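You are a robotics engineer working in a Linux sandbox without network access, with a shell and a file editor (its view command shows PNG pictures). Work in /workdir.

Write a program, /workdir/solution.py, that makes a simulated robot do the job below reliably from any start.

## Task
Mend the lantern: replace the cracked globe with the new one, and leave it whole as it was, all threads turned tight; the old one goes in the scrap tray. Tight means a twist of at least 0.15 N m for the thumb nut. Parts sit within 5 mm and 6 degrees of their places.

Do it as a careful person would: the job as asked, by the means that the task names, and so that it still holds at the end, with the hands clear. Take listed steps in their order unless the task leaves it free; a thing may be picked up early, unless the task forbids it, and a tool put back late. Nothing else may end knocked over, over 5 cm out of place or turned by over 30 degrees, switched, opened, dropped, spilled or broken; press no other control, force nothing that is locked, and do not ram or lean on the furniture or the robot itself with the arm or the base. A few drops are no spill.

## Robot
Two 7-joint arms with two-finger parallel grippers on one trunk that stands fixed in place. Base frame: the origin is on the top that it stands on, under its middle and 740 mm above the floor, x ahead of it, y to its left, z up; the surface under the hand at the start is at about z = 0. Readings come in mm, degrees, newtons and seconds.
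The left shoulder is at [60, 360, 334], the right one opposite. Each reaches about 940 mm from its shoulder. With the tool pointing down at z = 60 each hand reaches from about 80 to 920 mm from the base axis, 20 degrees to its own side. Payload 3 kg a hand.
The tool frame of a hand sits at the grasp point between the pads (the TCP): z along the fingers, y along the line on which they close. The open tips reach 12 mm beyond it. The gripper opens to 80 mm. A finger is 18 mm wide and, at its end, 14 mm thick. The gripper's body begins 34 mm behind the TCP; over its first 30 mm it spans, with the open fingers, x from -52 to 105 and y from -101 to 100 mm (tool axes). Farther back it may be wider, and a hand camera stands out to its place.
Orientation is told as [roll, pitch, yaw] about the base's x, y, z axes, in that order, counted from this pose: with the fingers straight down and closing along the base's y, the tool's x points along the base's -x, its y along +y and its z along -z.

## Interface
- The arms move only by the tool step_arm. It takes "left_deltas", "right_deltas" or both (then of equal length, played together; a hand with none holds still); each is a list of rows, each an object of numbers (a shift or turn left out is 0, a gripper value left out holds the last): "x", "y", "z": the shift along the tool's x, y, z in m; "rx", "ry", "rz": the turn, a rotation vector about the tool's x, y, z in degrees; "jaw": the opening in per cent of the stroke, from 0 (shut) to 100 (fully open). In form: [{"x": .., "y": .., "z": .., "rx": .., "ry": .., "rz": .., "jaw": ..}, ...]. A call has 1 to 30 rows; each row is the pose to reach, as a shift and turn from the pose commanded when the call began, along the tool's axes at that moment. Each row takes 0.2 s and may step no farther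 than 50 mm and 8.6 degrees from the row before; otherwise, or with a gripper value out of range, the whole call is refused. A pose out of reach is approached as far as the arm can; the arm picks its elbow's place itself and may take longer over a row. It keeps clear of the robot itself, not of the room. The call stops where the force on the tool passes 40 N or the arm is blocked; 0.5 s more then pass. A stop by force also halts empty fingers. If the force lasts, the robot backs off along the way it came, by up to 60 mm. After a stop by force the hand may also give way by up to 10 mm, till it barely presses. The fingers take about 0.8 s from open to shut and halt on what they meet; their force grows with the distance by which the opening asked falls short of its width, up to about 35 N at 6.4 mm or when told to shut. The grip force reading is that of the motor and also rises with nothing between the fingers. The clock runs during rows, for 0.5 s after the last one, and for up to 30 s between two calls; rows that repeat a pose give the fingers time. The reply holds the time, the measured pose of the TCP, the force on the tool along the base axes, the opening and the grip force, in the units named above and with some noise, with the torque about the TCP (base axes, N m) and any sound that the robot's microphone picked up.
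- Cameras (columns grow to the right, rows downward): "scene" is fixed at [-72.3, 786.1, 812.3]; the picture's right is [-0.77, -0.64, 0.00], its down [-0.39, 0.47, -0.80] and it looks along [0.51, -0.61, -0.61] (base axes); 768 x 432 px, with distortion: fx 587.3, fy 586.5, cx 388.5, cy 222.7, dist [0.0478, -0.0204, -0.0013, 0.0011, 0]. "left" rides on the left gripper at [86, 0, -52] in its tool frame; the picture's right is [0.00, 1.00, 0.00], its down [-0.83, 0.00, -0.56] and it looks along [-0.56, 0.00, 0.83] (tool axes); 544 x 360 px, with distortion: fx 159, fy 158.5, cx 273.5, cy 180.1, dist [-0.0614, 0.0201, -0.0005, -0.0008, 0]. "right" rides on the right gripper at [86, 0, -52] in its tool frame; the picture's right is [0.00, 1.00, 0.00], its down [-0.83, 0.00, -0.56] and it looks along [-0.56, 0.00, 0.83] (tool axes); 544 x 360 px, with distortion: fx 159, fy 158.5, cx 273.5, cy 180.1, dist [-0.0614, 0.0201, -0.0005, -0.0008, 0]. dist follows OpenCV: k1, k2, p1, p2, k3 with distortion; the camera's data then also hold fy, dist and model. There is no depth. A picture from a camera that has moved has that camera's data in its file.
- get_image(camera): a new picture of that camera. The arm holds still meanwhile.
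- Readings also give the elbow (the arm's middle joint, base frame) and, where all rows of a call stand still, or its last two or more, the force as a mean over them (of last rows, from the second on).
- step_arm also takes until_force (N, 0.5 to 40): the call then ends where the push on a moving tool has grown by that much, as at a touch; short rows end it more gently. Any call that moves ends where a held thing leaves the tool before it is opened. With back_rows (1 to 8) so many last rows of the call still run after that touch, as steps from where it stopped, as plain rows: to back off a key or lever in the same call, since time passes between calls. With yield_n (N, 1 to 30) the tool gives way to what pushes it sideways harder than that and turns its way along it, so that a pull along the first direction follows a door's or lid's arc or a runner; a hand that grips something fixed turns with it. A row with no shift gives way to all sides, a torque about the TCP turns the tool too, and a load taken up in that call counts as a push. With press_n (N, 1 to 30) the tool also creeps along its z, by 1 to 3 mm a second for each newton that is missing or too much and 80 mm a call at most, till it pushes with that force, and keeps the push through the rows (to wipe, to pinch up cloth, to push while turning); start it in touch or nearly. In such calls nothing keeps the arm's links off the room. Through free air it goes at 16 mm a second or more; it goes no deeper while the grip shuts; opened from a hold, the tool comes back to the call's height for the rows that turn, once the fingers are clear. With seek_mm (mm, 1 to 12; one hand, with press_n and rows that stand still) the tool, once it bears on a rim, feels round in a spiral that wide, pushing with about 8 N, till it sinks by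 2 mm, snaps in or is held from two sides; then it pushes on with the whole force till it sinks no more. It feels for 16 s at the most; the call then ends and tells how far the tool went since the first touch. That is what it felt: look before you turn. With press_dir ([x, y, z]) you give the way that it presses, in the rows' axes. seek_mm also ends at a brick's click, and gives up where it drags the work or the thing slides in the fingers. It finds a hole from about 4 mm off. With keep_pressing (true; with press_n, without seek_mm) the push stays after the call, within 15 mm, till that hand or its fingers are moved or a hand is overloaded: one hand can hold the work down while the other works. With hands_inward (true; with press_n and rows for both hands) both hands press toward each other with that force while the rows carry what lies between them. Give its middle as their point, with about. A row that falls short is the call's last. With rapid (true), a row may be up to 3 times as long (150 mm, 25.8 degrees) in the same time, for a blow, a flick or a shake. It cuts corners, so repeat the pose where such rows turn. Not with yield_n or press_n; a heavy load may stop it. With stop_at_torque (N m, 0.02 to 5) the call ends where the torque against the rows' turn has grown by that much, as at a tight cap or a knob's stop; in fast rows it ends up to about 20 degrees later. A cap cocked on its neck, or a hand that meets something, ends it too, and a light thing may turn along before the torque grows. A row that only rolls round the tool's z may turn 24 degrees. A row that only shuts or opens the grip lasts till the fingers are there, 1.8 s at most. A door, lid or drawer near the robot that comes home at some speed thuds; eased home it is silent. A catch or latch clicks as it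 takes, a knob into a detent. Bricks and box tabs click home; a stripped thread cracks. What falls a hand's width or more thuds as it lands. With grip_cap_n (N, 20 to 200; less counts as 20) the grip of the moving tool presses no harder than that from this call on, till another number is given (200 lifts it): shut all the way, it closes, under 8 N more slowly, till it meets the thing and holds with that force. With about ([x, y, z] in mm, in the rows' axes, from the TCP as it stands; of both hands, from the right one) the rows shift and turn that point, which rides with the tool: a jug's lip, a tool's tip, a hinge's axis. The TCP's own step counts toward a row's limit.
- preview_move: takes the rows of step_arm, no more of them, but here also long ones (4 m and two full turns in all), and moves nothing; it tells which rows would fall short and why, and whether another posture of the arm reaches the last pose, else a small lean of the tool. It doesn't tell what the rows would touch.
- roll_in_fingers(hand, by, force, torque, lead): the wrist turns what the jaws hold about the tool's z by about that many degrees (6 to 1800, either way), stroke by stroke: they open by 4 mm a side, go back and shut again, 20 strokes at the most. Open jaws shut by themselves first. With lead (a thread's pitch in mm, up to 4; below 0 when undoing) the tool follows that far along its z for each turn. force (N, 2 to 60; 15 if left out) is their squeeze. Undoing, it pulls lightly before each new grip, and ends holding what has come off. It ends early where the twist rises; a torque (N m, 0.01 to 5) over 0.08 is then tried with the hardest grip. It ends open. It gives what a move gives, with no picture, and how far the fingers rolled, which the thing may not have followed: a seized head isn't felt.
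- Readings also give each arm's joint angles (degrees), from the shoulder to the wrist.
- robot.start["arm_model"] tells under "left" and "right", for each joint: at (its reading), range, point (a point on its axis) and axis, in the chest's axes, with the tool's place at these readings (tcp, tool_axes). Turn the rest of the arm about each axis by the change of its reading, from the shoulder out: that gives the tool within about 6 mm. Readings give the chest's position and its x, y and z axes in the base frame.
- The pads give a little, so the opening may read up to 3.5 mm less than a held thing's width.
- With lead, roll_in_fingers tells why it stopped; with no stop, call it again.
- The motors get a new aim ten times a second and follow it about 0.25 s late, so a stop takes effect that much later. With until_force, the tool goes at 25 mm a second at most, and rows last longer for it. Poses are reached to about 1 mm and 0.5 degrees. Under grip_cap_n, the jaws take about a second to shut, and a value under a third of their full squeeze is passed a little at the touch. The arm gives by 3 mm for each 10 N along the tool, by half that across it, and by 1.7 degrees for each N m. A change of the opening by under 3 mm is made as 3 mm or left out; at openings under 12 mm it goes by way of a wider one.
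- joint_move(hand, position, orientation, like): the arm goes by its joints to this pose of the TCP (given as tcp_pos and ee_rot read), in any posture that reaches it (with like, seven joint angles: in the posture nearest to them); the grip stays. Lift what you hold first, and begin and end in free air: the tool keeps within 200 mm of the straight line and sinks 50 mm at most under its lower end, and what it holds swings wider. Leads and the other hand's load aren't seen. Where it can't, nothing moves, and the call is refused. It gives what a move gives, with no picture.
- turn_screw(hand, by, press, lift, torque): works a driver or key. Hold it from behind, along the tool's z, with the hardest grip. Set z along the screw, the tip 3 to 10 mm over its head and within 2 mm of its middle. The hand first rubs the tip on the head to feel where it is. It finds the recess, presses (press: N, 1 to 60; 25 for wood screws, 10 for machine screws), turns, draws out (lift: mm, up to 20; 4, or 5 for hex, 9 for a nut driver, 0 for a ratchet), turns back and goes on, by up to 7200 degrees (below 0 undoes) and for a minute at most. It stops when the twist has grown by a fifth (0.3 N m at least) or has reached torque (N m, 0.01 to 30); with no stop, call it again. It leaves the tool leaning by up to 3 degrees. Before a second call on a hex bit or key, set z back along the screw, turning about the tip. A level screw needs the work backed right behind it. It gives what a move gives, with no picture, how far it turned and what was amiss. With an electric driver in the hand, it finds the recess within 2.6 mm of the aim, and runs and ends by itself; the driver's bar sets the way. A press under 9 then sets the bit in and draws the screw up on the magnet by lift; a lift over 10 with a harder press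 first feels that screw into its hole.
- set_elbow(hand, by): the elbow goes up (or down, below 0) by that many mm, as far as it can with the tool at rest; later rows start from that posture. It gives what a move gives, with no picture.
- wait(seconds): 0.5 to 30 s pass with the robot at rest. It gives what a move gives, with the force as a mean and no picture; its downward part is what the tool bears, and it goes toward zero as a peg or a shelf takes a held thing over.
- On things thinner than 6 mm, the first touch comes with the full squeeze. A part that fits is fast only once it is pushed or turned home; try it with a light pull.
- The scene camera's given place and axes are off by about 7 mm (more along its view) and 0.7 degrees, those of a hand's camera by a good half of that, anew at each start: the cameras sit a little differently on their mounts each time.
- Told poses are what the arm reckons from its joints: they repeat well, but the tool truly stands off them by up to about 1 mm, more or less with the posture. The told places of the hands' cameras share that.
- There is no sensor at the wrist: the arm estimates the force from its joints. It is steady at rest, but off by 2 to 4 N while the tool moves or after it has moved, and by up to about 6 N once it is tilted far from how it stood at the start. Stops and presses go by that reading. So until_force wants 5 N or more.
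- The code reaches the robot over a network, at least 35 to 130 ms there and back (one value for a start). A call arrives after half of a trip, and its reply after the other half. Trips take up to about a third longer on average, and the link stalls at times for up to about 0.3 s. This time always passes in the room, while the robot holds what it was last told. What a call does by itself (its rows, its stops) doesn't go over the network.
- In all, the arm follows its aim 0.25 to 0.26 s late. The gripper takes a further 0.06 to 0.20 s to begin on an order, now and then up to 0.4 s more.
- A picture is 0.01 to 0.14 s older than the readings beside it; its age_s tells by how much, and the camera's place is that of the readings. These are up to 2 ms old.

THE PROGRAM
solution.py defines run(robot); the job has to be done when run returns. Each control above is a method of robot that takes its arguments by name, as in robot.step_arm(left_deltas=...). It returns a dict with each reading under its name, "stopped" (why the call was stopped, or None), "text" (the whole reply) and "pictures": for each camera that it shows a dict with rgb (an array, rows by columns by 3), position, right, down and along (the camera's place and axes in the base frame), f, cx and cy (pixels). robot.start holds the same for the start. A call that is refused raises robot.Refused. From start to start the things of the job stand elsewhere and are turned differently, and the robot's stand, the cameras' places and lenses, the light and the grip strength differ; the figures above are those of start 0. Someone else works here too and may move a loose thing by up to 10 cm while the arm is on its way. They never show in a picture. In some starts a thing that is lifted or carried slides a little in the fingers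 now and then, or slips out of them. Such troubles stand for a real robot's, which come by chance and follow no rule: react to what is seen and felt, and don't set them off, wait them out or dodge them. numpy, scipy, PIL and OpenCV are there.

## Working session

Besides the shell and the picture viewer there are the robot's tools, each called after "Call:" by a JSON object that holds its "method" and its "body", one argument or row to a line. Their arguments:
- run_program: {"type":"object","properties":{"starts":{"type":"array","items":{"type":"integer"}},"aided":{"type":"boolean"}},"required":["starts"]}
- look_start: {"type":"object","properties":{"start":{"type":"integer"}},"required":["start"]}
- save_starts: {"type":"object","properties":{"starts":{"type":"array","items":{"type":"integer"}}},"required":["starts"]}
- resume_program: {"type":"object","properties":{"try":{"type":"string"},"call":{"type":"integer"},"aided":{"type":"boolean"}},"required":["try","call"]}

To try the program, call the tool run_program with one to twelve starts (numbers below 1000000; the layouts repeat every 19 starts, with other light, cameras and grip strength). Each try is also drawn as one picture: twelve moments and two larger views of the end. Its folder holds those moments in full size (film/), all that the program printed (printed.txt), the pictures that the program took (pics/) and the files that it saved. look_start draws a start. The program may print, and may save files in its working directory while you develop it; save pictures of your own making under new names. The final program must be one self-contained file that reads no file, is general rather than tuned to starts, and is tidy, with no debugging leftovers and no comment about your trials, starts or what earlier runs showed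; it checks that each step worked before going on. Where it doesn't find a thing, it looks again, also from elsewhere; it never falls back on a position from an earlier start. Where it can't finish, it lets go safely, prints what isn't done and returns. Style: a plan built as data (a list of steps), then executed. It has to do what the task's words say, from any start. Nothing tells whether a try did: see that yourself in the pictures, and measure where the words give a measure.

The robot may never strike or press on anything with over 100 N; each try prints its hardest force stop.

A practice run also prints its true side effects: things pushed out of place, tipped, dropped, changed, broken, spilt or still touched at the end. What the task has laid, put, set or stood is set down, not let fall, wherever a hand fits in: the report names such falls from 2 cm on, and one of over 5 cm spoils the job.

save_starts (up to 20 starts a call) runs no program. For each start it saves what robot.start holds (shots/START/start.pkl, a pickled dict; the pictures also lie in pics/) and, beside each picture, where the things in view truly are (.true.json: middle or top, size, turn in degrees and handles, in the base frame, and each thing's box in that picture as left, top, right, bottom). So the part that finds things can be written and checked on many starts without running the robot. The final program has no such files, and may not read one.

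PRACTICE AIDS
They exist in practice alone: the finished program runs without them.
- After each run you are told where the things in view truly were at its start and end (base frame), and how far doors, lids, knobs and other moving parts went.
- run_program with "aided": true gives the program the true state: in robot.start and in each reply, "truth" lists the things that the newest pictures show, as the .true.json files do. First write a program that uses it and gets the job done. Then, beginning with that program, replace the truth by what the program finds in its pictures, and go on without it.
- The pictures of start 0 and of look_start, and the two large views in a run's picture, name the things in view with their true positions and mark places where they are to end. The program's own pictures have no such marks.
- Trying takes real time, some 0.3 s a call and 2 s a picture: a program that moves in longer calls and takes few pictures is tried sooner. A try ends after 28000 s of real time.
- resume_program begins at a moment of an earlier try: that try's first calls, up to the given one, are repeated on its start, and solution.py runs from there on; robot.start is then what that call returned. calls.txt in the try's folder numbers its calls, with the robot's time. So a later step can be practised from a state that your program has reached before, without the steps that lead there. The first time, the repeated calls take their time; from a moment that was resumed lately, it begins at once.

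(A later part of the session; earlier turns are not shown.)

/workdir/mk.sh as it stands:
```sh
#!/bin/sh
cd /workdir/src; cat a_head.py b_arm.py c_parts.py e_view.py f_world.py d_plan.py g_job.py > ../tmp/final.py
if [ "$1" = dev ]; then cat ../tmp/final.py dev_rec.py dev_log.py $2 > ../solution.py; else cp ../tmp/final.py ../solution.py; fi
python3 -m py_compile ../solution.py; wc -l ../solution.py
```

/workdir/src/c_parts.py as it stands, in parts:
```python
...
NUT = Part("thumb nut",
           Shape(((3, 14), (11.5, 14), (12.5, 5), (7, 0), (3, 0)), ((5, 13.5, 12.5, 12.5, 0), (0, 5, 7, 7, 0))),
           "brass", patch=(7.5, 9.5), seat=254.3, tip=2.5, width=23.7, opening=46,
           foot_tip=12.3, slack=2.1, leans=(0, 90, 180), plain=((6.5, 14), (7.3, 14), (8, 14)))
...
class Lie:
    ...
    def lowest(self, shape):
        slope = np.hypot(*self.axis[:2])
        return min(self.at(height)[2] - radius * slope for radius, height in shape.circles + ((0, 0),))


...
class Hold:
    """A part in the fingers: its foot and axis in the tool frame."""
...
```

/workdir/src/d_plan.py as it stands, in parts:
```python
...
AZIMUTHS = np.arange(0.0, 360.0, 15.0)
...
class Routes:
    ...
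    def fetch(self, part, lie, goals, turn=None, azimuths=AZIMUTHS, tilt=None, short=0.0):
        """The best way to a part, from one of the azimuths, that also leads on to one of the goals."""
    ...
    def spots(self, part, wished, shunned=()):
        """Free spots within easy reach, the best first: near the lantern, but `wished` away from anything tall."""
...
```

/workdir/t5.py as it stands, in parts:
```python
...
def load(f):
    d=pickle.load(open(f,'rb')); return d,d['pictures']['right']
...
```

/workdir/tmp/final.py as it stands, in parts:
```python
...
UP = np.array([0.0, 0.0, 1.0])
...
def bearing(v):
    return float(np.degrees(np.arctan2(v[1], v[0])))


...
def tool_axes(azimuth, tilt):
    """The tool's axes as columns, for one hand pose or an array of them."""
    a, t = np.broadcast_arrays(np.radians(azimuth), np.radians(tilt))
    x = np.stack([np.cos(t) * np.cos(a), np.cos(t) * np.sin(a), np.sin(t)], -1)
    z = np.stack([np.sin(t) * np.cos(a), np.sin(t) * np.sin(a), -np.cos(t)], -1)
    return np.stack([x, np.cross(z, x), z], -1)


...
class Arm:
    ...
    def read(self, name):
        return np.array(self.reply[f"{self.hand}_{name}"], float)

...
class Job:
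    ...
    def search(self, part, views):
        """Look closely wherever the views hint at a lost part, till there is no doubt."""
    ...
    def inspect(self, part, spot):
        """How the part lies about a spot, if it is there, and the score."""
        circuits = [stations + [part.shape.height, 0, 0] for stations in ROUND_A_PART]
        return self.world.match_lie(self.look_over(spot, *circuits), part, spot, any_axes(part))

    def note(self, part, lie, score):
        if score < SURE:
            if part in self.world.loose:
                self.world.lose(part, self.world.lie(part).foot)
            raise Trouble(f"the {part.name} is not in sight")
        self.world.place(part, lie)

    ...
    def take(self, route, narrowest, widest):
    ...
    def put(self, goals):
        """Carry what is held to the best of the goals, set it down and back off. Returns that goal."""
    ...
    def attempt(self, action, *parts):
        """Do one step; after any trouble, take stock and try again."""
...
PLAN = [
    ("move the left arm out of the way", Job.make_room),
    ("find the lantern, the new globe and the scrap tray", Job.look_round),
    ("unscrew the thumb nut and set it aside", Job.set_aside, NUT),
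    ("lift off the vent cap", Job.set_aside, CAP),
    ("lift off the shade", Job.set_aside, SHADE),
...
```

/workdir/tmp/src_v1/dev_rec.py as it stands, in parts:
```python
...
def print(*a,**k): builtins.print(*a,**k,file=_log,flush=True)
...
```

View /workdir/shots/6/pics/000_scene.png

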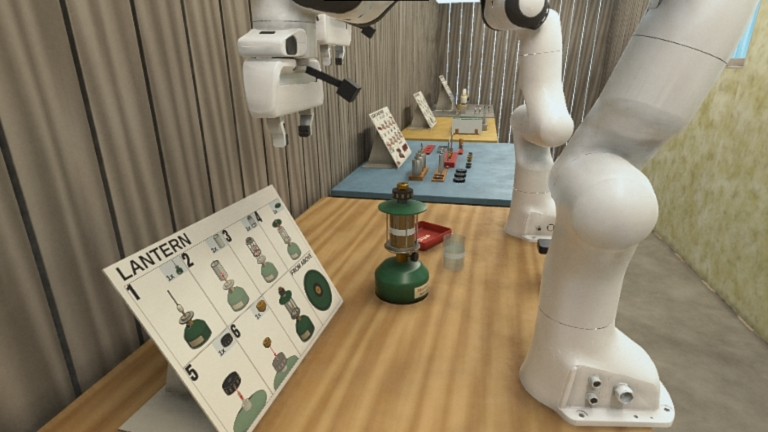

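```bash
cd /workdir && for r in runs/016_*; do echo "$r drops $(grep -c 'FORCED DROP' $r/log.txt) slips $(grep -c 'slipped out' $r/log.txt)"; grep -h 'GAVE UP' $r/log.txt $r/printed.txt 2>/dev/null | sort -u | cut -c1-220; done; cat src/dev_log.py src/dev_rec.py; grep -c slipped runs/01[457]_*/printed.txt | tr '\n' ' '
```

```text
runs/016_start0 drops 2 slips 0
21 troubles 0 slips ['GAVE UP lift off the vent cap true c=[409.0, 201.0, 240.0] t', 'GAVE UP lift off the shade true c=[409.0, 201.0, 220.0] tilt', 'GAVE UP lift off the globe guard true c=[409.0, 201.0, 167.0', 'GAVE U
GAVE UP lift off the globe guard true c=[409.0, 201.0, 167.0] tilt 0 yaw -41.0
GAVE UP lift off the shade true c=[409.0, 201.0, 220.0] tilt 0 yaw -41.0
GAVE UP lift off the vent cap true c=[409.0, 201.0, 240.0] tilt 0 yaw -41.0
GAVE UP put the cracked globe into the scrap tray true c=[408.0, 201.0, 159.0] tilt 0 yaw -41.0
runs/016_start1 drops 4 slips 1
runs/016_start2 drops 6 slips 0
19 troubles 0 slips ['GAVE UP lift off the shade true c=[320.0, -137.0, 12.0] tilt', 'GAVE UP put the globe guard back true c=[273.0, 77.0, 49.0] ', 'GAVE UP put the vent cap back true c=[370.0, 46.0, 58.0] til']
GAVE UP lift off the shade true c=[320.0, -137.0, 12.0] tilt 180 yaw 105.0
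GAVE UP put the globe guard back true c=[273.0, 77.0, 49.0] tilt 180 yaw 28.0
GAVE UP put the vent cap back true c=[370.0, 46.0, 58.0] tilt 180 yaw -83.0
runs/016_start3 drops 0 slips 0
27 troubles 0 slips ['GAVE UP unscrew the thumb nut and set it aside true c=[372.0', 'GAVE UP lift off the vent cap true c=[369.0, 124.0, 240.0] t', 'GAVE UP lift off the shade true c=[370.0, 124.0, 220.0] tilt', 'GAVE U
GAVE UP fit the new globe true c=[369.0, 120.0, 267.0] tilt 0 yaw 99.0
GAVE UP lift off the globe guard true c=[370.0, 128.0, 167.0] tilt 0 yaw -133.0
GAVE UP lift off the shade true c=[370.0, 124.0, 220.0] tilt 0 yaw -133.0
GAVE UP lift off the vent cap true c=[369.0, 124.0, 240.0] tilt 0 yaw -133.0
GAVE UP unscrew the thumb nut and set it aside true c=[372.0, 127.0, 268.0] tilt 1 yaw -4.0
runs/016_start4 drops 3 slips 0
7 troubles 0 slips ['GAVE UP unscrew the thumb nut and set it aside true c=[218.0']
GAVE UP unscrew the thumb nut and set it aside true c=[218.0, 87.0, 13.0] tilt 90 yaw -44.0
runs/016_start5 drops 4 slips 0
19 troubles 0 slips ['GAVE UP put the globe guard back true c=[272.0, -134.0, 36.0', 'GAVE UP put the shade back true c=[374.0, 105.0, 211.0] tilt', 'GAVE UP put the vent cap back true c=[373.0, 106.0, 230.0] t']
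GAVE UP put the globe guard back true c=[272.0, -134.0, 36.0] tilt 90 yaw -11.0
GAVE UP put the shade back true c=[374.0, 105.0, 211.0] tilt 0 yaw -113.0
GAVE UP put the vent cap back true c=[373.0, 106.0, 230.0] tilt 0 yaw 72.0
runs/016_start6 drops 6 slips 2
runs/016_start7 drops 6 slips 0
19 troubles 0 slips ['GAVE UP unscrew the thumb nut and set it aside true c=[211.0', 'GAVE UP put the shade back true c=[379.0, 115.0, 48.0] tilt ', 'GAVE UP put the vent cap back true c=[465.0, 95.0, 9.0] tilt']
GAVE UP put the shade back true c=[379.0, 115.0, 48.0] tilt 49 yaw -100.0
GAVE UP put the vent cap back true c=[465.0, 95.0, 9.0] tilt 180 yaw -134.0
GAVE UP unscrew the thumb nut and set it aside true c=[211.0, 132.0, 7.0] tilt 0 yaw 62.0
runs/016_start8 drops 4 slips 0
17 troubles 0 slips ['GAVE UP lift off the shade true c=[168.0, 179.0, 12.0] tilt ', 'GAVE UP lift off the globe guard true c=[59.0, -152.0, 37.0]', 'GAVE UP put the cracked globe into the scrap tray true c=[59']
GAVE UP lift off the globe guard true c=[59.0, -152.0, 37.0] tilt 90 yaw -145.0
GAVE UP lift off the shade true c=[168.0, 179.0, 12.0] tilt 180 yaw 35.0
GAVE UP put the cracked globe into the scrap tray true c=[590.0, 62.0, 41.0] tilt 0 yaw 169.0
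runs/016_start9 drops 6 slips 0
15 troubles 0 slips ['GAVE UP lift off the shade true c=[401.0, 225.0, 12.0] tilt ', 'GAVE UP put the vent cap back true c=[290.0, 124.0, 231.0] t']
GAVE UP lift off the shade true c=[401.0, 225.0, 12.0] tilt 180 yaw 40.0
GAVE UP put the vent cap back true c=[290.0, 124.0, 231.0] tilt 0 yaw -62.0

# ---- development logging
np.set_printoptions(precision=1,suppress=True,linewidth=200)
import time as _time
_R=None
def _true(part):
    t=_R.truth.get(part.name)
    return '' if t is None else f"true c={t['centre']} tilt {t['tilt']} yaw {t['yaw']}"
def _wrap(cls,name,after):
    f=getattr(cls,name)
    def g(self,*a,**k):
        r=f(self,*a,**k); after(self,r,*a,**k); return r
    setattr(cls,name,g)
def _tagged(self):
    st=[]; f=sys._getframe(1)
    while f and len(st)<2:
        if f.f_code.co_name not in('look_from','<listcomp>','g','<lambda>'): st.append(f.f_code.co_name)
        f=f.f_back
    _R.tag='-'.join(st[::-1]); _R.extra=dict(mount=self.camera.mount,wood=self.camera.wood,lantern=self.world.lantern,hold=self.hold and (self.hold.part.name,self.hold.foot,self.hold.axis)); return _look(self)
_look=Job.look; Job.look=_tagged
_wrap(World,'match_lie',lambda s,r,v,p,near,ax: print(f"   [{_R.calls}|{_R.n-1}] lie {p.name} near {near[:2]} c={r[0].at(p.shape.height/2)} lean {r[0].lean:.0f} az {bearing(r[0].axis):.0f} score {r[1]:.2f}",_true(p)))
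_wrap(World,'match_on_rod',lambda s,r,v,p,e: print(f"   [{_R.calls}|{_R.n-1}] rod {p.name} {s.lantern[:2]} h {r[0]:.1f} score {r[1]:.2f}",_true(p)))
_wrap(World,'note_lantern',lambda s,r,f,sc: (sc<0.45 or apart(f,s.lantern)>0.6) and print(f"   lantern seen {f[:2]} {sc:.2f}"))
_wrap(World,'note_missing',lambda s,r,v: r and print(f"   [{_R.calls}|{_R.n-1}] missing",r))
_wrap(World,'likely_spots',lambda s,r,v,p: print("   spots",p.name,[x[:2].tolist() for x in r],_true(p)))
_wrap(Job,'calibrate',lambda s,r,v: print("   mount",s.camera.mount,s.world.lantern,_true(NUT)))
_wrap(Job,'press_down',lambda s,r,g,a,sl: print(f"   [{_R.calls}] down {g} {r} high {s.arm.tcp[2]-s.hold.down_on(g,a)[2]:.1f} F {s.arm.read('ft_force')}"))
_wrap(Routes,'carry',lambda s,r,*a: print(f"   [{_R.calls}] carry to {r.goal} room {r.room:.2f} az {r.way[0,3]:.0f}->{r.way[4,3]:.0f} tilt {r.way[0,4]:.0f}->{r.way[4,4]:.0f} level {r.hold.level:.0f}"))
_reach=Job.reach
def _reach2(self,route):
    if route.way is not None: print(f"   [{_R.calls}] reach {route.way[2]} room {route.room:.2f} q {route.posture.round()}")
    return _reach(self,route)
Job.reach=_reach2
_watch=Job.watch_hold
def _watch2(self):
    h=self.hold; v=_watch(self); p=h.part; t=_R.truth.get(p.name); c=self.hold.lie(self.arm.tcp,self.arm.axes).at(p.shape.height/2)
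    if self.hold is not h: print(f"   [{_R.calls}|{_R.n-1}] SLID",self.hold.foot-h.foot,f"level {self.hold.level:.0f}")
    if t is not None and (np.abs(c-t['centre']).max()>2.5 or t['tilt']>2): print(f"   [{_R.calls}|{_R.n-1}] hold off",c-t['centre'],'tilt',t['tilt'])
    return v
Job.watch_hold=_watch2
_run=run
def run(robot):
    global _R
    _R=Recorder(robot); t=_time.process_time()
    try: _run(_R)
    except Exception:
        import traceback; print(traceback.format_exc()); raise
    print('clock',_R.last['clock'],'cpu',round(_time.process_time()-t))
    L=open('log.txt').read(); builtins.print(L.count('trouble'),'troubles',L.count('slipped'),'slips',[l.strip()[:60] for l in L.split('\n') if 'Not done' in l or 'mended' in l or 'GAVE' in l])
# ---- development recorder
import pickle, sys, builtins
_log=open('log.txt','w')
def print(*a,**k): builtins.print(*a,**k,file=_log,flush=True)
class Recorder:
    def __init__(s, robot):
        s._r=robot; s.start=robot.start; s.Refused=robot.Refused; s.last=robot.start; s.n=0; s.tag=''; s.extra={}; s.truth={}; s.calls=0
        s._note(robot.start)
    def _note(s,rep):
        for t in rep.get('truth') or []: s.truth[t['name']]=t
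    def __getattr__(s,name):
        def f(**kw):
            rep=getattr(s._r,name)(**kw); s._note(rep); s.calls+=1
            if name=='get_image':
                d={k:v for k,v in s.last.items() if k not in('pictures','truth','arm_model')}; d.update(rep); d['tag']=s.tag; d['call']=s.calls; d.update(getattr(s,'extra',{}))
                pickle.dump(d,open(f'snap_{s.n:03d}_{s.tag.replace(" ","-")}.pkl','wb')); s.n+=1
            else:
                s.last=rep
                tail=[l for l in rep['text'].split('chest axes')[1].split('\n')[1:] if l and 'head pan' not in l]
                snd=[l for l in rep['text'].split('\n') if 'sound' in l or 'hear' in l]
                if (tail or snd or rep['stopped']) and not (name=='step_arm' and not snd and 'as much as was asked' in (rep['stopped'] or '')):
                    print(f"      [{s.calls}] t={rep['clock']} {name} p={rep['right_tcp_pos']} F={rep['right_ft_force']} M={rep['right_moment']} w={rep['right_gripper_width']}", [t[:130] for t in dict.fromkeys(tail+snd)])
            return rep
        return f
runs/014_start101/printed.txt:0 runs/014_start102/printed.txt:1 runs/014_start103/printed.txt:1 runs/014_start104/printed.txt:1 runs/014_start105/printed.txt:0 runs/014_start106/printed.txt:1 runs/014_start108/printed.txt:0 runs/014_start109/printed.txt:1 runs/014_start111/printed.txt:0 runs/014_start112/printed.txt:1 runs/015_start102/printed.txt:1 runs/015_start103/printed.txt:1 runs/015_start104/printed.txt:1 runs/015_start105/printed.txt:1 runs/015_start106/printed.txt:0 runs/015_start109/printed.txt:1 runs/015_start111/printed.txt:1 runs/015_start112/printed.txt:1 runs/017_start200/printed.txt:2 runs/017_start201/printed.txt:0 runs/017_start202/printed.txt:0 runs/017_start203/printed.txt:2 runs/017_start204/printed.txt:0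 runs/017_start205/printed.txt:0 runs/017_start206/printed.txt:0 runs/017_start207/printed.txt:0 runs/017_start208/printed.txt:7 runs/017_start209/printed.txt:1 runs/017_start210/printed.txt:1 runs/017_start211/printed.txt:0 
```

```bash
cd /workdir && for r in runs/01[3456]_*; do python3 - "$r" <<'EOF'
import sys,re
r=sys.argv[1]
try: L=open(r+'/log.txt').read().split('\n')
except: sys.exit()
lant=None
for i,l in enumerate(L):
    m=re.search(r'mount \[.*?\] \[\s*([\d.]+)\s+([\d.]+)',l)
    if m: lant=(float(m[1]),float(m[2]))
    if 'left the tool' in l and 'FORCED' not in ' '.join(L[i:i+4]):
        p=re.search(r'p=(\[.*?\])',l)[1]
        title=[x for x in L[:i] if x and not x.startswith(' ')][-1]
        nxt=[x for x in L[i:i+40] if 'spots' in x]
        print(r[5:],title[:24],'at',p,'lantern',lant,'->',re.sub(r'.*true','',nxt[0]) if nxt else None)
EOF
done
```

```text
014_start102 lift off the globe guard at [471.7, -337.0, 136.6] lantern (338.7, 175.9) ->  c=[469.0, -346.0, 49.0] tilt 0 yaw 179.0
014_start103 put the globe guard back at [389.0, -50.9, 145.0] lantern (388.7, 219.5) ->  c=[388.0, -50.0, 49.0] tilt 0 yaw -165.0
014_start103 put the globe guard back at [386.5, -51.6, 142.2] lantern (388.7, 219.5) ->  c=[386.0, -50.0, 49.0] tilt 0 yaw -166.0
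014_start103 put the globe guard back at [391.4, 218.4, 335.0] lantern (388.7, 219.5) -> None
014_start104 put the globe guard back at [445.1, -171.8, 149.7] lantern (290.7, 121.7) ->  c=[405.0, -222.0, 37.0] tilt 90 yaw -37.0
014_start106 put the vent cap back at [310.1, 150.8, 109.7] lantern (491.8, 180.2) ->  c=[305.0, 147.0, 9.0] tilt 0 yaw -101.0
014_start109 unscrew the thumb nut an at [427.0, 117.0, 303.1] lantern (286.9, 168.5) ->  c=[318.0, 234.0, 12.0] tilt 90 yaw 177.0
014_start112 put the globe guard back at [206.5, 127.1, 268.7] lantern (206.2, 126.0) -> None
015_start104 VARIANT 0 at [560.4, -154.4, 159.5] lantern (290.4, 121.8) ->  c=[560.0, -154.0, 49.0] tilt 0 yaw -97.0
015_start105 VARIANT 0 at [460.0, -265.0, 143.3] lantern (316.4, 208.0) ->  c=[455.0, -264.0, 49.0] tilt 0 yaw -118.0
015_start105 VARIANT 2 at [456.3, -254.9, 126.4] lantern (316.4, 208.0) ->  c=[337.0, -218.0, 37.0] tilt 90 yaw -164.0
015_start105 VARIANT 2 at [464.0, -266.7, 103.2] lantern (316.4, 208.0) ->  c=[459.0, -265.0, 49.0] tilt 0 yaw -120.0
015_start105 VARIANT 0 at [454.6, -260.7, 129.9] lantern (316.4, 208.0) ->  c=[457.0, -262.0, 49.0] tilt 0 yaw 120.0
015_start105 VARIANT 1 at [631.2, 50.3, 121.5] lantern (316.4, 208.0) ->  c=[674.0, 15.0, 37.0] tilt 90 yaw 49.0
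015_start109 VARIANT 2 at [503.4, 126.4, 114.3] lantern (286.9, 168.5) ->  c=[499.0, 132.0, 49.0] tilt 0 yaw -120.0
015_start111 VARIANT 2 at [424.6, -255.3, 175.3] lantern (491.8, 17.3) ->  c=[385.0, -335.0, 37.0] tilt 90 yaw -34.0
015_start111 VARIANT 2 at [429.4, -257.6, 121.4] lantern (491.8, 17.3) ->  c=[431.0, -266.0, 49.0] tilt 0 yaw -44.0
015_start112 VARIANT 0 at [555.7, -125.2, 206.9] lantern (206.2, 125.9) ->  c=[705.0, -139.0, 49.0] tilt 180 yaw -23.0
016_start1 set the thumb nut on its at [485.5, 83.5, 97.9] lantern (366.0, 206.5) ->  c=[495.0, 75.0, 7.0] tilt 0 yaw -75.0
016_start6 put the globe guard back at [374.7, 107.9, 229.2] lantern (378.9, 105.3) ->  c=[532.0, 31.0, 9.0] tilt 0 yaw -72.0
016_start6 put the vent cap back at [530.5, 31.6, 162.5] lantern (378.9, 105.3) ->  c=[531.0, 31.0, 9.0] tilt 0 yaw -70.0Traceback (most recent call last):
  File "<stdin>", line 11, in <module>
IndexError: list index out of range
Traceback (most recent call last):
  File "<stdin>", line 11, in <module>
IndexError: list index out of range
```

```bash
cd /workdir && cat > src/x_flip.py <<'EOF'

_landing=Hold.__dict__['landing']
def _forced(self):
    lie=self.lie(np.zeros(3),tool_axes(0,-29.)); return (35.,-29.,-lie.lowest(self.part.shape)+lie.foot[2])
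def _tumble(job,part):
    w,R=job.world,job.routes
    for _ in range(4):
        lie=w.lie(part)
        if lie.lean>170: return
        Hold.landing=property(_forced)
        try:
            goals=R.spots(part,200)[:2]
            r=R.fetch(part,lie,goals,None,AZIMUTHS if lie.lean<10 else np.array([bearing(lie.axis)]),50.)
            job.take(r,8,43); g=job.put([r.goal])
        finally: Hold.landing=_landing
        job.note(part,*job.inspect(part,g))
def _exp(robot):
    global TRIES
    TRIES=4
    job=Job(robot)
    for title,*step in PLAN[:3]:
        print(title); job.attempt(*step)
    for k in range(3):
        print('TUMBLE',k); job.attempt(_tumble,NUT)
        print('RESCUE',k)
        if not job.attempt(Job.set_aside,NUT): print('GAVE UP'); return
    print('mended')
_run=_exp
EOF
./mk.sh dev x_flip.py
```

```text
1601 ../solution.py
```

Call:
{"method": "run_program", "body": {
  "starts": [201,202,204,205],
  "aided": true
}}

```text
start 201: the program ran to its end; ended at 1822 s after 839 calls; force stops 0; side effects: gl scrap is still touched; picture: runs/021_start201/film.png
truly, at the start (base frame, mm): gas lantern base middle [492.0, 179.0, 129.0], turned -101.0 degrees; new globe middle [148.0, -8.0, 41.0], turned -54.0 degrees; globe guard middle [492.0, 179.0, 167.0], turned -101.0 degrees; lantern shade middle [492.0, 179.0, 220.0], turned -101.0 degrees; vent cap middle [492.0, 179.0, 240.0], turned -101.0 degrees; thumb nut middle [492.0, 179.0, 255.0], turned -101.0 degrees; cracked globe middle [492.0, 179.0, 159.0], turned -101.0 degrees; scrap top [487.0, -212.0, 4.0], turned -62.0 degrees
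truly, at the end (base frame, mm): gas lantern base middle [492.0, 179.0, 129.0], turned -101.0 degrees; new globe middle [148.0, -8.0, 41.0], turned -54.0 degrees; globe guard middle [492.0, 179.0, 167.0], turned -101.0 degrees; lantern shade middle [492.0, 179.0, 220.0], turned -101.0 degrees; vent cap middle [492.0, 179.0, 240.0], turned -101.0 degrees; thumb nut middle [337.0, -221.0, 13.0], turned -101.0 degrees; cracked globe middle [492.0, 179.0, 159.0], turned -101.0 degrees; scrap top [486.0, -212.0, 4.0], turned -62.0 degrees; scrap tray middle [486.0, -212.0, 15.0], turned -62.0 degrees
14 troubles 1 slips ['GAVE UP']

start 202: the program ran to its end; ended at 1530 s after 671 calls; force stops 0; side effects: none; picture: runs/021_start202/film.png
truly, at the start (base frame, mm): gas lantern base middle [220.0, 215.0, 129.0], turned -124.0 degrees; new globe middle [358.0, -23.0, 41.0], turned 155.0 degrees; globe guard middle [220.0, 215.0, 167.0], turned -124.0 degrees; lantern shade middle [220.0, 215.0, 220.0], turned -124.0 degrees; vent cap middle [220.0, 215.0, 240.0], turned -124.0 degrees; thumb nut middle [220.0, 215.0, 255.0], turned -124.0 degrees; cracked globe middle [220.0, 215.0, 159.0], turned -124.0 degrees; scrap top [198.0, -78.0, 4.0], turned -72.0 degrees
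truly, at the end (base frame, mm): gas lantern base middle [220.0, 215.0, 129.0], turned -124.0 degrees; new globe middle [358.0, -23.0, 41.0], turned 155.0 degrees; globe guard middle [220.0, 215.0, 167.0], turned -124.0 degrees; lantern shade middle [220.0, 215.0, 220.0], turned -124.0 degrees; vent cap middle [220.0, 215.0, 240.0], turned -124.0 degrees; thumb nut middle [388.0, 139.0, 7.0], turned -61.0 degrees; cracked globe middle [220.0, 215.0, 159.0], turned -124.0 degrees; scrap top [198.0, -78.0, 4.0], turned -72.0 degrees; scrap tray middle [198.0, -78.0, 15.0], turned -72.0 degrees; leaflet middle [563.0, 505.0, 133.0], turned -82.0 degrees
16 troubles 0 slips ['mended']

start 204: the program ran to its end; ended at 1811 s after 777 calls; force stops 0; side effects: none; picture: runs/021_start204/film.png
truly, at the start (base frame, mm): gas lantern base middle [286.0, 169.0, 129.0], turned -89.0 degrees; new globe middle [457.0, -72.0, 41.0], turned -90.0 degrees; globe guard middle [286.0, 169.0, 167.0], turned -89.0 degrees; lantern shade middle [286.0, 169.0, 220.0], turned -89.0 degrees; vent cap middle [286.0, 169.0, 240.0], turned -89.0 degrees; thumb nut middle [286.0, 169.0, 255.0], turned -89.0 degrees; cracked globe middle [286.0, 169.0, 159.0], turned -89.0 degrees; scrap top [474.0, -221.0, 4.0], turned -70.0 degrees; leaflet middle [624.0, 534.0, 133.0], turned -89.0 degrees
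truly, at the end (base frame, mm): gas lantern base middle [286.0, 169.0, 129.0], turned -89.0 degrees; new globe middle [457.0, -72.0, 41.0], turned -90.0 degrees; globe guard middle [286.0, 169.0, 167.0], turned -89.0 degrees; lantern shade middle [286.0, 168.0, 220.0], turned -89.0 degrees; vent cap middle [286.0, 168.0, 240.0], turned -89.0 degrees; thumb nut middle [600.0, 78.0, 13.0], turned -134.0 degrees; cracked globe middle [286.0, 169.0, 159.0], turned -89.0 degrees; scrap top [474.0, -221.0, 4.0], turned -70.0 degrees; scrap tray middle [474.0, -221.0, 15.0], turned -70.0 degrees
10 troubles 3 slips ['GAVE UP']

start 205: the program ran to its end; ended at 551 s after 171 calls; force stops 1, the hardest at 40 N; side effects: none; picture: runs/021_start205/film.png
truly, at the start (base frame, mm): gas lantern base middle [231.0, 177.0, 129.0], turned -174.0 degrees; new globe middle [358.0, 4.0, 41.0], turned 37.0 degrees; globe guard middle [231.0, 177.0, 167.0], turned -174.0 degrees; lantern shade middle [231.0, 177.0, 220.0], turned -174.0 degrees; vent cap middle [231.0, 177.0, 240.0], turned -174.0 degrees; thumb nut middle [231.0, 177.0, 255.0], turned -174.0 degrees; cracked globe middle [231.0, 177.0, 159.0], turned -174.0 degrees; scrap top [386.0, -185.0, 4.0], turned -117.0 degrees; leaflet middle [615.0, 417.0, 133.0], turned -90.0 degrees
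truly, at the end (base frame, mm): gas lantern base middle [231.0, 177.0, 129.0], turned -174.0 degrees; new globe middle [358.0, 4.0, 41.0], turned 37.0 degrees; globe guard middle [231.0, 177.0, 167.0], turned -174.0 degrees; lantern shade middle [232.0, 177.0, 220.0], turned -174.0 degrees; vent cap middle [232.0, 177.0, 240.0], turned -174.0 degrees; thumb nut middle [573.0, -14.0, 13.0], turned 29.0 degrees; cracked globe middle [231.0, 177.0, 159.0], turned -174.0 degrees; scrap top [386.0, -185.0, 4.0], turned -117.0 degrees; scrap tray middle [386.0, -185.0, 15.0], turned -117.0 degrees; leaflet middle [615.0, 417.0, 133.0], turned -90.0 degrees
4 troubles 0 slips ['GAVE UP']
```

```bash
cd /workdir; grep -v 'lantern seen' runs/021_start205/log.txt | cut -c1-230 | tail -45
```

```text
   [117|40] lie thumb nut near [571. -13.] c=[564.6   4.    7. ] lean 180 az 0 score 0.30 true c=[573.0, -14.0, 13.0] tilt 90 yaw 29.0
  trouble: the thumb nut is not in sight
      [118] t=425.3 step_arm p=[586.5, -40.3, 399.7] F=[0.0, 0.0, 0.1] M=[-0.07, 0.06, -0.01] w=45.5 ['stops so far: 1, the hardest at 40 N']
      [119] t=426.4 step_arm p=[587.3, -39.7, 399.8] F=[-0.6, -0.2, 0.9] M=[0.0, -0.01, -0.11] w=79.5 ['stops so far: 1, the hardest at 40 N']
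      [120] t=430.7 joint_move p=[360.4, -99.6, 479.4] F=[-0.2, 0.6, -0.1] M=[-0.03, 0.09, 0.12] w=79.5 ['stops so far: 1, the hardest at 40 N']
      [122] t=432.4 joint_move p=[340.1, -310.5, 429.4] F=[-1.6, 1.8, -0.7] M=[-0.2, 0.06, -0.01] w=79.5 ['stops so far: 1, the hardest at 40 N']
      [124] t=435.0 joint_move p=[630.2, -369.4, 429.7] F=[0.7, 1.0, 1.5] M=[-0.11, 0.11, -0.04] w=79.5 ['stops so far: 1, the hardest at 40 N']
      [126] t=439.7 joint_move p=[609.9, -49.7, 429.4] F=[-1.1, -0.3, -0.4] M=[0.05, -0.02, -0.07] w=79.5 ['stops so far: 1, the hardest at 40 N']
      [128] t=442.1 joint_move p=[330.6, 109.4, 430.3] F=[0.3, -0.5, -0.8] M=[0.06, 0.25, 0.05] w=79.5 ['stops so far: 1, the hardest at 40 N']
   spots thumb nut [[575.0, -15.0]] true c=[573.0, -14.0, 13.0] tilt 90 yaw 29.0
      [130] t=445.8 joint_move p=[575.9, -15.9, 399.5] F=[-0.3, 0.5, 0.1] M=[-0.05, 0.05, -0.02] w=79.5 ['stops so far: 1, the hardest at 40 N']
      [131] t=448.1 step_arm p=[575.4, -15.9, 94.3] F=[0.7, -0.9, 0.8] M=[0.0, 0.05, -0.11] w=79.5 ['stops so far: 1, the hardest at 40 N']
      [133] t=452.0 step_arm p=[574.9, -14.6, 94.2] F=[-0.9, 0.3, 1.3] M=[-0.11, -0.11, -0.11] w=79.5 ['stops so far: 1, the hardest at 40 N']
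      [135] t=455.2 step_arm p=[574.9, -15.0, 94.0] F=[-1.0, -0.7, 0.1] M=[0.09, -0.04, -0.1] w=79.5 ['stops so far: 1, the hardest at 40 N']
   [136|48] lie thumb nut near [575. -15.] c=[570.7 -12.9   7. ] lean 180 az 0 score 0.40 true c=[573.0, -14.0, 13.0] tilt 90 yaw 29.0
      [137] t=458.2 step_arm p=[574.5, -15.3, 400.0] F=[0.7, 0.1, -0.6] M=[0.01, 0.17, -0.11] w=79.5 ['stops so far: 1, the hardest at 40 N']
      [138] t=463.9 joint_move p=[232.6, 177.7, 400.2] F=[0.4, 0.8, 0.0] M=[-0.1, 0.13, -0.14] w=79.5 ['stops so far: 1, the hardest at 40 N']
      [139] t=464.8 step_arm p=[233.0, 176.4, 330.3] F=[0.9, -0.3, 0.9] M=[0.08, 0.18, -0.03] w=79.5 ['stops so far: 1, the hardest at 40 N']
      [141] t=468.0 step_arm p=[232.3, 177.6, 289.1] F=[0.0, 0.2, 0.0] M=[0.01, 0.03, -0.08] w=79.5 ['stops so far: 1, the hardest at 40 N']
      [143] t=471.2 step_arm p=[233.2, 177.0, 330.4] F=[-2.2, -0.1, 0.6] M=[0.04, -0.12, -0.08] w=79.5 ['stops so far: 1, the hardest at 40 N']
   [144|51] rod thumb nut [232.9 177.3] h 253.9 score 0.01 true c=[573.0, -14.0, 13.0] tilt 90 yaw 29.0
      [145] t=472.4 step_arm p=[233.1, 177.1, 400.5] F=[-0.3, 0.6, 0.7] M=[-0.1, 0.03, -0.13] w=79.5 ['stops so far: 1, the hardest at 40 N']
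      [146] t=475.8 joint_move p=[349.7, -59.8, 480.2] F=[-1.1, 0.6, -0.7] M=[-0.01, -0.01, 0.09] w=79.5 ['stops so far: 1, the hardest at 40 N']
   [147] reach [570.7 -12.9  16.5 240.  -28. ] room 1.00 q [ 29.  -7.   2. 124.  22.  40. -43.]
      [148] t=499.1 joint_move p=[554.2, -41.4, 399.9] F=[-2.5, 0.4, 1.1] M=[-0.04, -0.08, -0.11] w=79.5 ['stops so far: 1, the hardest at 40 N']
      [150] t=501.4 step_arm p=[555.6, -40.3, 78.9] F=[-1.5, -0.1, -0.7] M=[0.04, -0.14, -0.16] w=45.5 ['stops so far: 1, the hardest at 40 N']
   [151|54] lie thumb nut near [570.7 -12.9] c=[576.8  -4.2   7. ] lean 180 az 0 score 0.33 true c=[573.0, -14.0, 13.0] tilt 90 yaw 29.0
      [152] t=502.4 step_arm p=[567.5, -20.9, 51.4] F=[-2.3, 0.3, -0.1] M=[-0.11, -0.17, -0.2] w=45.5 ['stops so far: 1, the hardest at 40 N']
   [153|55] lie thumb nut near [576.8  -4.2] c=[594.   13.4   7. ] lean 180 az 0 score 0.31 true c=[573.0, -14.0, 13.0] tilt 90 yaw 29.0
  trouble: the thumb nut has moved
      [154] t=504.6 step_arm p=[566.8, -20.9, 400.2] F=[-1.8, 0.7, -1.2] M=[0.01, -0.19, -0.2] w=45.5 ['stops so far: 1, the hardest at 40 N']
      [155] t=505.8 step_arm p=[567.0, -20.9, 400.3] F=[-1.8, 0.7, -1.0] M=[0.04, -0.2, -0.24] w=79.5 ['stops so far: 1, the hardest at 40 N']
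      [156] t=508.4 joint_move p=[349.9, -59.6, 480.0] F=[-0.6, 1.6, 0.4] M=[-0.19, 0.14, 0.04] w=79.5 ['stops so far: 1, the hardest at 40 N']
      [158] t=510.0 joint_move p=[330.0, -270.4, 430.2] F=[0.6, -0.1, 0.6] M=[0.09, 0.19, -0.03] w=79.5 ['stops so far: 1, the hardest at 40 N']
      [160] t=512.6 joint_move p=[620.1, -330.1, 430.4] F=[-0.8, -0.5, 2.8] M=[0.13, 0.05, -0.01] w=79.5 ['stops so far: 1, the hardest at 40 N']
      [162] t=517.2 joint_move p=[600.4, -9.8, 429.8] F=[-0.9, -0.8, -1.5] M=[0.09, -0.1, -0.02] w=79.5 ['stops so far: 1, the hardest at 40 N']
      [164] t=519.6 joint_move p=[320.7, 149.3, 430.4] F=[-0.5, -0.6, 0.8] M=[0.04, 0.0, 0.0] w=79.5 ['stops so far: 1, the hardest at 40 N']
      [166] t=523.6 joint_move p=[349.9, -59.0, 479.6] F=[-0.1, -0.2, 0.7] M=[-0.05, 0.13, 0.03] w=79.5 ['stops so far: 1, the hardest at 40 N']
   [167] reach [594.   13.4  16.5 240.  -28. ] room 1.00 q [ 31.  -1.   1. 118.  20.  40. -41.]
      [168] t=548.2 joint_move p=[578.0, -15.1, 400.0] F=[-1.2, 1.0, 0.3] M=[-0.18, 0.07, -0.09] w=79.5 ['stops so far: 1, the hardest at 40 N']
      [170] t=550.6 step_arm p=[576.7, -15.6, 78.8] F=[-0.5, 0.4, 0.9] M=[-0.05, 0.09, -0.07] w=45.5 ['stops so far: 1, the hardest at 40 N']
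   [171|63] lie thumb nut near [594.   13.4] c=[583.5  -2.4   7. ] lean 180 az 0 score 0.24 true c=[573.0, -14.0, 13.0] tilt 90 yaw 29.0
  trouble: the thumb nut is not in sight
GAVE UP
clock 550.6 cpu 108
```

```bash
cd /workdir && grep -E 'TUMBLE|RESCUE|trouble|carry|down|GAVE|hold off' runs/021_start202/log.txt | cut -c1-150 | head -90
```

```text
   [68] carry to [390. 140.   0.] room 1.00 az 114->24 tilt 1->0 level 0
   [72] down [390. 140.   0.] True high -1.3 F [0.5 0.  0.7]
TUMBLE 0
   [88] carry to [410. 135.   0.] room 0.37 az 165->375 tilt 50->-29 level 50
   [91|29] hold off [ 0.5  0.  -0.2] tilt 79
   [92] down [410. 135.   0.] True high -1.1 F [1.1 0.5 0.2]
  trouble: there is no room for the arm
  trouble: there is no room for the arm
  trouble: there is no room for the arm
  trouble: there is no room for the arm
RESCUE 0
   [146] carry to [410. 135.   0.] room 1.00 az -165->-195 tilt -28->52 level 62
   [148|52] hold off [ 0.4 -0.4 -3.1] tilt 170
   [149] down [410. 135.   0.] True high -2.7 F [2.3 0.9 1.5]
  trouble: the thumb nut is not in sight
   [200] carry to [530.  75.   0.] room 1.00 az 165->315 tilt 50->-31 level -130
   [203|71] hold off [ 1.   0.6 -0.4] tilt 99
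   [204] down [530.  75.   0.] True high -0.2 F [0.8 2.4 2. ]
  trouble: the thumb nut is not in sight
   [269] carry to [410. 135.   0.] room 1.00 az 135->165 tilt -28->52 level 62
   [271|95] hold off [-0.1  0.5  0.9] tilt 9
   [272] down [410. 135.   0.] True high 0.4 F [ 1.1  0.9 -0.1]
   [295] carry to [385. 130.   0.] room 1.00 az -165->-165 tilt 0->0 level 0
   [298] down [385. 130.   0.] True high 0.6 F [ 0.1  0.2 -0.2]
TUMBLE 1
   [314] carry to [410. 135.   0.] room 0.50 az 165->375 tilt 50->-29 level 50
   [317|107] hold off [0.4 0.3 0.1] tilt 79
   [318] down [410. 135.   0.] True high -0.4 F [ 1.3 -0.3  0.4]
  trouble: there is no room for the arm
  trouble: there is no room for the arm
  trouble: there is no room for the arm
  trouble: there is no room for the arm
RESCUE 1
   [376] carry to [410. 135.   0.] room 1.00 az -164->-194 tilt -28->52 level 62
   [378|130] hold off [ 1.3 -0.8 -2.5] tilt 170
   [379] down [410. 135.   0.] True high -2.1 F [-1.3  0.1 -2.1]
   [402] carry to [530.  75.   0.] room 1.00 az 165->315 tilt 50->-31 level -130
   [405|137] hold off [-0.2  0.7  1.1] tilt 98
   [406] down [530.  75.   0.] True high 1.5 F [0.7 1.6 0.2]
  trouble: the thumb nut is not in sight
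   [455] carry to [410. 135.   0.] room 1.00 az 135->165 tilt -28->52 level 62
   [457|155] hold off [-0.  -0.  -1.6] tilt 9
   [458] down [410. 135.   0.] True high -1.1 F [ 1.5  0.2 -0.6]
   [481] carry to [390. 140.   0.] room 1.00 az -165->-165 tilt -0->0 level 0
   [483|162] hold off [ 2.6  0.2 -0.4] tilt 0
   [484] down [390. 140.   0.] True high -0.3 F [ 2.6 -0.6 -0.4]
TUMBLE 2
   [500] carry to [410. 135.   0.] room 0.37 az 165->375 tilt 50->-29 level 50
   [503|167] hold off [0.1 0.1 0.1] tilt 79
   [504] down [410. 135.   0.] True high -0.5 F [-0.6 -1.8  1.4]
  trouble: there is no room for the arm
  trouble: there is no room for the arm
  trouble: there is no room for the arm
  trouble: there is no room for the arm
RESCUE 2
   [562] carry to [410. 135.   0.] room 1.00 az -165->-195 tilt -28->52 level 62
   [564|190] hold off [ 0.9  0.6 -3.8] tilt 170
   [565] down [410. 135.   0.] True high -2.9 F [ 0.3 -1.9  1.6]
   [588] carry to [530.  75.   0.] room 1.00 az 165->315 tilt 50->-31 level -130
   [591|197] hold off [0.5 1.2 0.1] tilt 99
   [592] down [530.  75.   0.] True high -0.6 F [ 1.8  0.4 -0.5]
  trouble: the thumb nut is not in sight
   [641] carry to [410. 135.   0.] room 1.00 az 135->165 tilt -28->52 level 62
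   [643|215] hold off [-0.8  1.1  1.8] tilt 9
   [644] down [410. 135.   0.] True high 1.1 F [ 1.8  1.  -1.8]
   [665] carry to [390. 140.   0.] room 1.00 az -165->-165 tilt 0->0 level 0
   [668] down [390. 140.   0.] True high -0.1 F [ 0.8  1.5 -0.1]
```

```bash
cd /workdir && cat show.py; for s in 201 202 204 205; do echo == $s; grep -E ' lie thumb' runs/021_start$s/log.txt | grep -v 'tilt 0 ' | sed -e 's/lie thumb nut near \[[^]]*\]//' -e 's/true c=//' | awk 'NR<=14' | cut -c1-130; done; python3 - <<'EOF'
import pickle,glob
d=pickle.load(open(sorted(glob.glob('runs/021_start205/snap_048*'))[0],'rb')); print([t for t in d['truth'] if 'nut' in t['name']])
EOF
```

```text
"""show.py cols scale run:idx[:l,t,r,b] ..."""
from off import *
import cv2
cols,sc=int(sys.argv[1]),float(sys.argv[2]); ims=[]
for a in sys.argv[3:]:
    run,idx,*c=a.split(':')
    for i in idx.split(','):
        d=pickle.load(open(glob.glob(f'/workdir/runs/{run}/snap_{int(i):03d}_*')[0],'rb')); im=d['pictures']['right']['rgb']
        if c: l,t,r,b=map(int,c[0].split(',')); im=im[t:b,l:r]
        im=cv2.resize(im,None,fx=sc,fy=sc,interpolation=cv2.INTER_CUBIC); cv2.putText(im,f"{run[4:]} {i} {d['tag']}",(3,14),0,0.45,(255,0,255),1); ims.append(im)
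sheet(ims,cols)
== 201
   [78|23]  c=[378.6 -39.2  12.5] lean 90 az 166 score 0.38 [374.0, -38.0, 13.0] tilt 90 yaw 75.0
   [83|25]  c=[371.2 -37.   12.5] lean 90 az 166 score 0.36 [374.0, -38.0, 13.0] tilt 90 yaw 75.0
   [85|26]  c=[372.9 -37.3  12.5] lean 90 az 166 score 0.34 [374.0, -38.0, 13.0] tilt 90 yaw 75.0
   [132|37]  c=[377.8 -39.3  12.5] lean 90 az 166 score 0.41 [373.0, -38.0, 13.0] tilt 90 yaw 75.0
   [137|39]  c=[378.2 -39.2  12.5] lean 90 az 166 score 0.37 [373.0, -38.0, 13.0] tilt 90 yaw 75.0
   [139|40]  c=[371.2 -37.4  12.5] lean 90 az 167 score 0.36 [373.0, -38.0, 13.0] tilt 90 yaw 75.0
   [155|47]  c=[370.6 -37.3  12.5] lean 90 az 166 score 0.39 [373.0, -38.0, 13.0] tilt 90 yaw 75.0
   [157|48]  c=[372.3 -37.3  12.5] lean 90 az 167 score 0.32 [373.0, -38.0, 13.0] tilt 90 yaw 75.0
   [204|59]  c=[377.3 -40.5  12.5] lean 90 az 167 score 0.40 [373.0, -39.0, 13.0] tilt 90 yaw 77.0
   [209|61]  c=[377.7 -40.6  12.5] lean 90 az 167 score 0.35 [373.0, -39.0, 13.0] tilt 90 yaw 77.0
   [211|62]  c=[371.  -38.9  12.5] lean 90 az 167 score 0.38 [373.0, -39.0, 13.0] tilt 90 yaw 77.0
   [227|69]  c=[370.1 -38.6  12.5] lean 90 az 166 score 0.36 [373.0, -39.0, 13.0] tilt 90 yaw 77.0
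   [229|70]  c=[371.1 -44.3  12.5] lean 90 az 167 score 0.31 [373.0, -39.0, 13.0] tilt 90 yaw 77.0
   [245|77]  c=[370.  -38.1  12.5] lean 90 az 166 score 0.33 [373.0, -39.0, 13.0] tilt 90 yaw 77.0
== 202
   [102|32]  c=[424.1 137.5  12.5] lean 90 az -165 score 0.45 [419.0, 137.0, 13.0] tilt 90 yaw 105.0
   [142|50]  c=[422.5 137.3  12.5] lean 90 az -165 score 0.38 [419.0, 137.0, 13.0] tilt 90 yaw 105.0
   [144|51]  c=[422.2 137.2  12.5] lean 90 az -165 score 0.40 [419.0, 137.0, 13.0] tilt 90 yaw 105.0
   [159|55]  c=[410.  135.6   7. ] lean 180 az 0 score 0.66 [409.0, 136.0, 7.0] tilt 180 yaw 24.0
   [164|57]  c=[410.  135.6   7. ] lean 180 az 0 score 0.58 [409.0, 136.0, 7.0] tilt 180 yaw 24.0
   [166|58]  c=[396.3 160.    7. ] lean 180 az 0 score 0.03 [418.0, 76.0, 7.0] tilt 180 yaw 24.0
   [185|66]  c=[422.5  51.    7. ] lean 180 az 0 score 0.65 [421.0, 51.0, 7.0] tilt 180 yaw 32.0
   [192|69]  c=[422.7  50.9   7. ] lean 180 az 0 score 0.62 [421.0, 51.0, 7.0] tilt 180 yaw 32.0
   [194|70]  c=[422.6  51.    7. ] lean 180 az 0 score 0.57 [421.0, 51.0, 7.0] tilt 180 yaw 32.0
   [214|74]  c=[528.   78.9  12.5] lean 90 az 136 score 0.43 [526.0, 79.0, 13.0] tilt 90 yaw -135.0
   [219|76]  c=[528.8  78.4  12.5] lean 90 az 136 score 0.23 [526.0, 79.0, 13.0] tilt 90 yaw -135.0
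   [238|84]  c=[528.1  79.   12.5] lean 90 az 136 score 0.41 [526.0, 79.0, 13.0] tilt 90 yaw -135.0
   [246|87]  c=[ 587.3 -549.2   12.5] lean 90 az -90 score 0.13 [526.0, 79.0, 13.0] tilt 90 yaw -135.0
   [261|93]  c=[527.5  79.2  12.5] lean 90 az 135 score 0.55 [526.0, 79.0, 13.0] tilt 90 yaw -135.0
== 204
   [108|35]  c=[506.7 104.9  12.5] lean 90 az -30 score 0.30 [508.0, 105.0, 13.0] tilt 90 yaw -119.0
   [137|48]  c=[506.5 104.4  12.5] lean 90 az -30 score 0.27 [508.0, 105.0, 13.0] tilt 90 yaw -119.0
   [156|56]  c=[506.1 107.7   7. ] lean 180 az 0 score 0.35 [508.0, 105.0, 13.0] tilt 90 yaw -119.0
   [171|62]  c=[508.  104.1   7. ] lean 180 az 0 score 0.41 [508.0, 105.0, 13.0] tilt 90 yaw -119.0
   [173|63]  c=[509.  103.6   7. ] lean 180 az 0 score 0.40 [508.0, 105.0, 13.0] tilt 90 yaw -119.0
   [276|91]  c=[265.4 -72.3   7. ] lean 180 az 0 score 0.36 [266.0, -66.0, 13.0] tilt 90 yaw 44.0
   [283|94]  c=[266.2 -68.7   7. ] lean 180 az 0 score 0.42 [266.0, -66.0, 13.0] tilt 90 yaw 44.0
   [285|95]  c=[267.5 -69.    7. ] lean 180 az 0 score 0.37 [266.0, -66.0, 13.0] tilt 90 yaw 44.0
   [305|99]  c=[609.3  69.   12.5] lean 90 az 46 score 0.40 [610.0, 69.0, 13.0] tilt 90 yaw 135.0
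   [310|101]  c=[609.7  69.1  12.5] lean 90 az 45 score 0.47 [610.0, 69.0, 13.0] tilt 90 yaw 135.0
   [312|102]  c=[609.7  68.7  12.5] lean 90 az 45 score 0.46 [610.0, 69.0, 13.0] tilt 90 yaw 135.0
   [331|106]  c=[490.  111.3  12.5] lean 90 az -164 score 0.42 [491.0, 112.0, 13.0] tilt 90 yaw -74.0
   [336|108]  c=[488.8 110.7  12.5] lean 90 az -164 score 0.53 [491.0, 112.0, 13.0] tilt 90 yaw -74.0
   [338|109]  c=[488.4 111.   12.5] lean 90 az -164 score 0.48 [491.0, 112.0, 13.0] tilt 90 yaw -74.0
== 205
   [76|23]  c=[571.  -12.7   7. ] lean 180 az 0 score 0.41 [573.0, -14.0, 13.0] tilt 90 yaw 29.0
   [83|26]  c=[575.6   5.8   7. ] lean 180 az 0 score 0.27 [573.0, -14.0, 13.0] tilt 90 yaw 29.0
   [102|34]  c=[571. -13.   7.] lean 180 az 0 score 0.40 [573.0, -14.0, 13.0] tilt 90 yaw 29.0
   [117|40]  c=[564.6   4.    7. ] lean 180 az 0 score 0.30 [573.0, -14.0, 13.0] tilt 90 yaw 29.0
   [136|48]  c=[570.7 -12.9   7. ] lean 180 az 0 score 0.40 [573.0, -14.0, 13.0] tilt 90 yaw 29.0
   [151|54]  c=[576.8  -4.2   7. ] lean 180 az 0 score 0.33 [573.0, -14.0, 13.0] tilt 90 yaw 29.0
   [153|55]  c=[594.   13.4   7. ] lean 180 az 0 score 0.31 [573.0, -14.0, 13.0] tilt 90 yaw 29.0
   [171|63]  c=[583.5  -2.4   7. ] lean 180 az 0 score 0.24 [573.0, -14.0, 13.0] tilt 90 yaw 29.0
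[{'name': 'thumb nut', 'centre': [573.0, -14.0, 13.0], 'size': [25.0, 25.0, 14.0], 'yaw': 29.0, 'tilt': 90, 'foot_top_z': [-3.0, 28.0]}]
```

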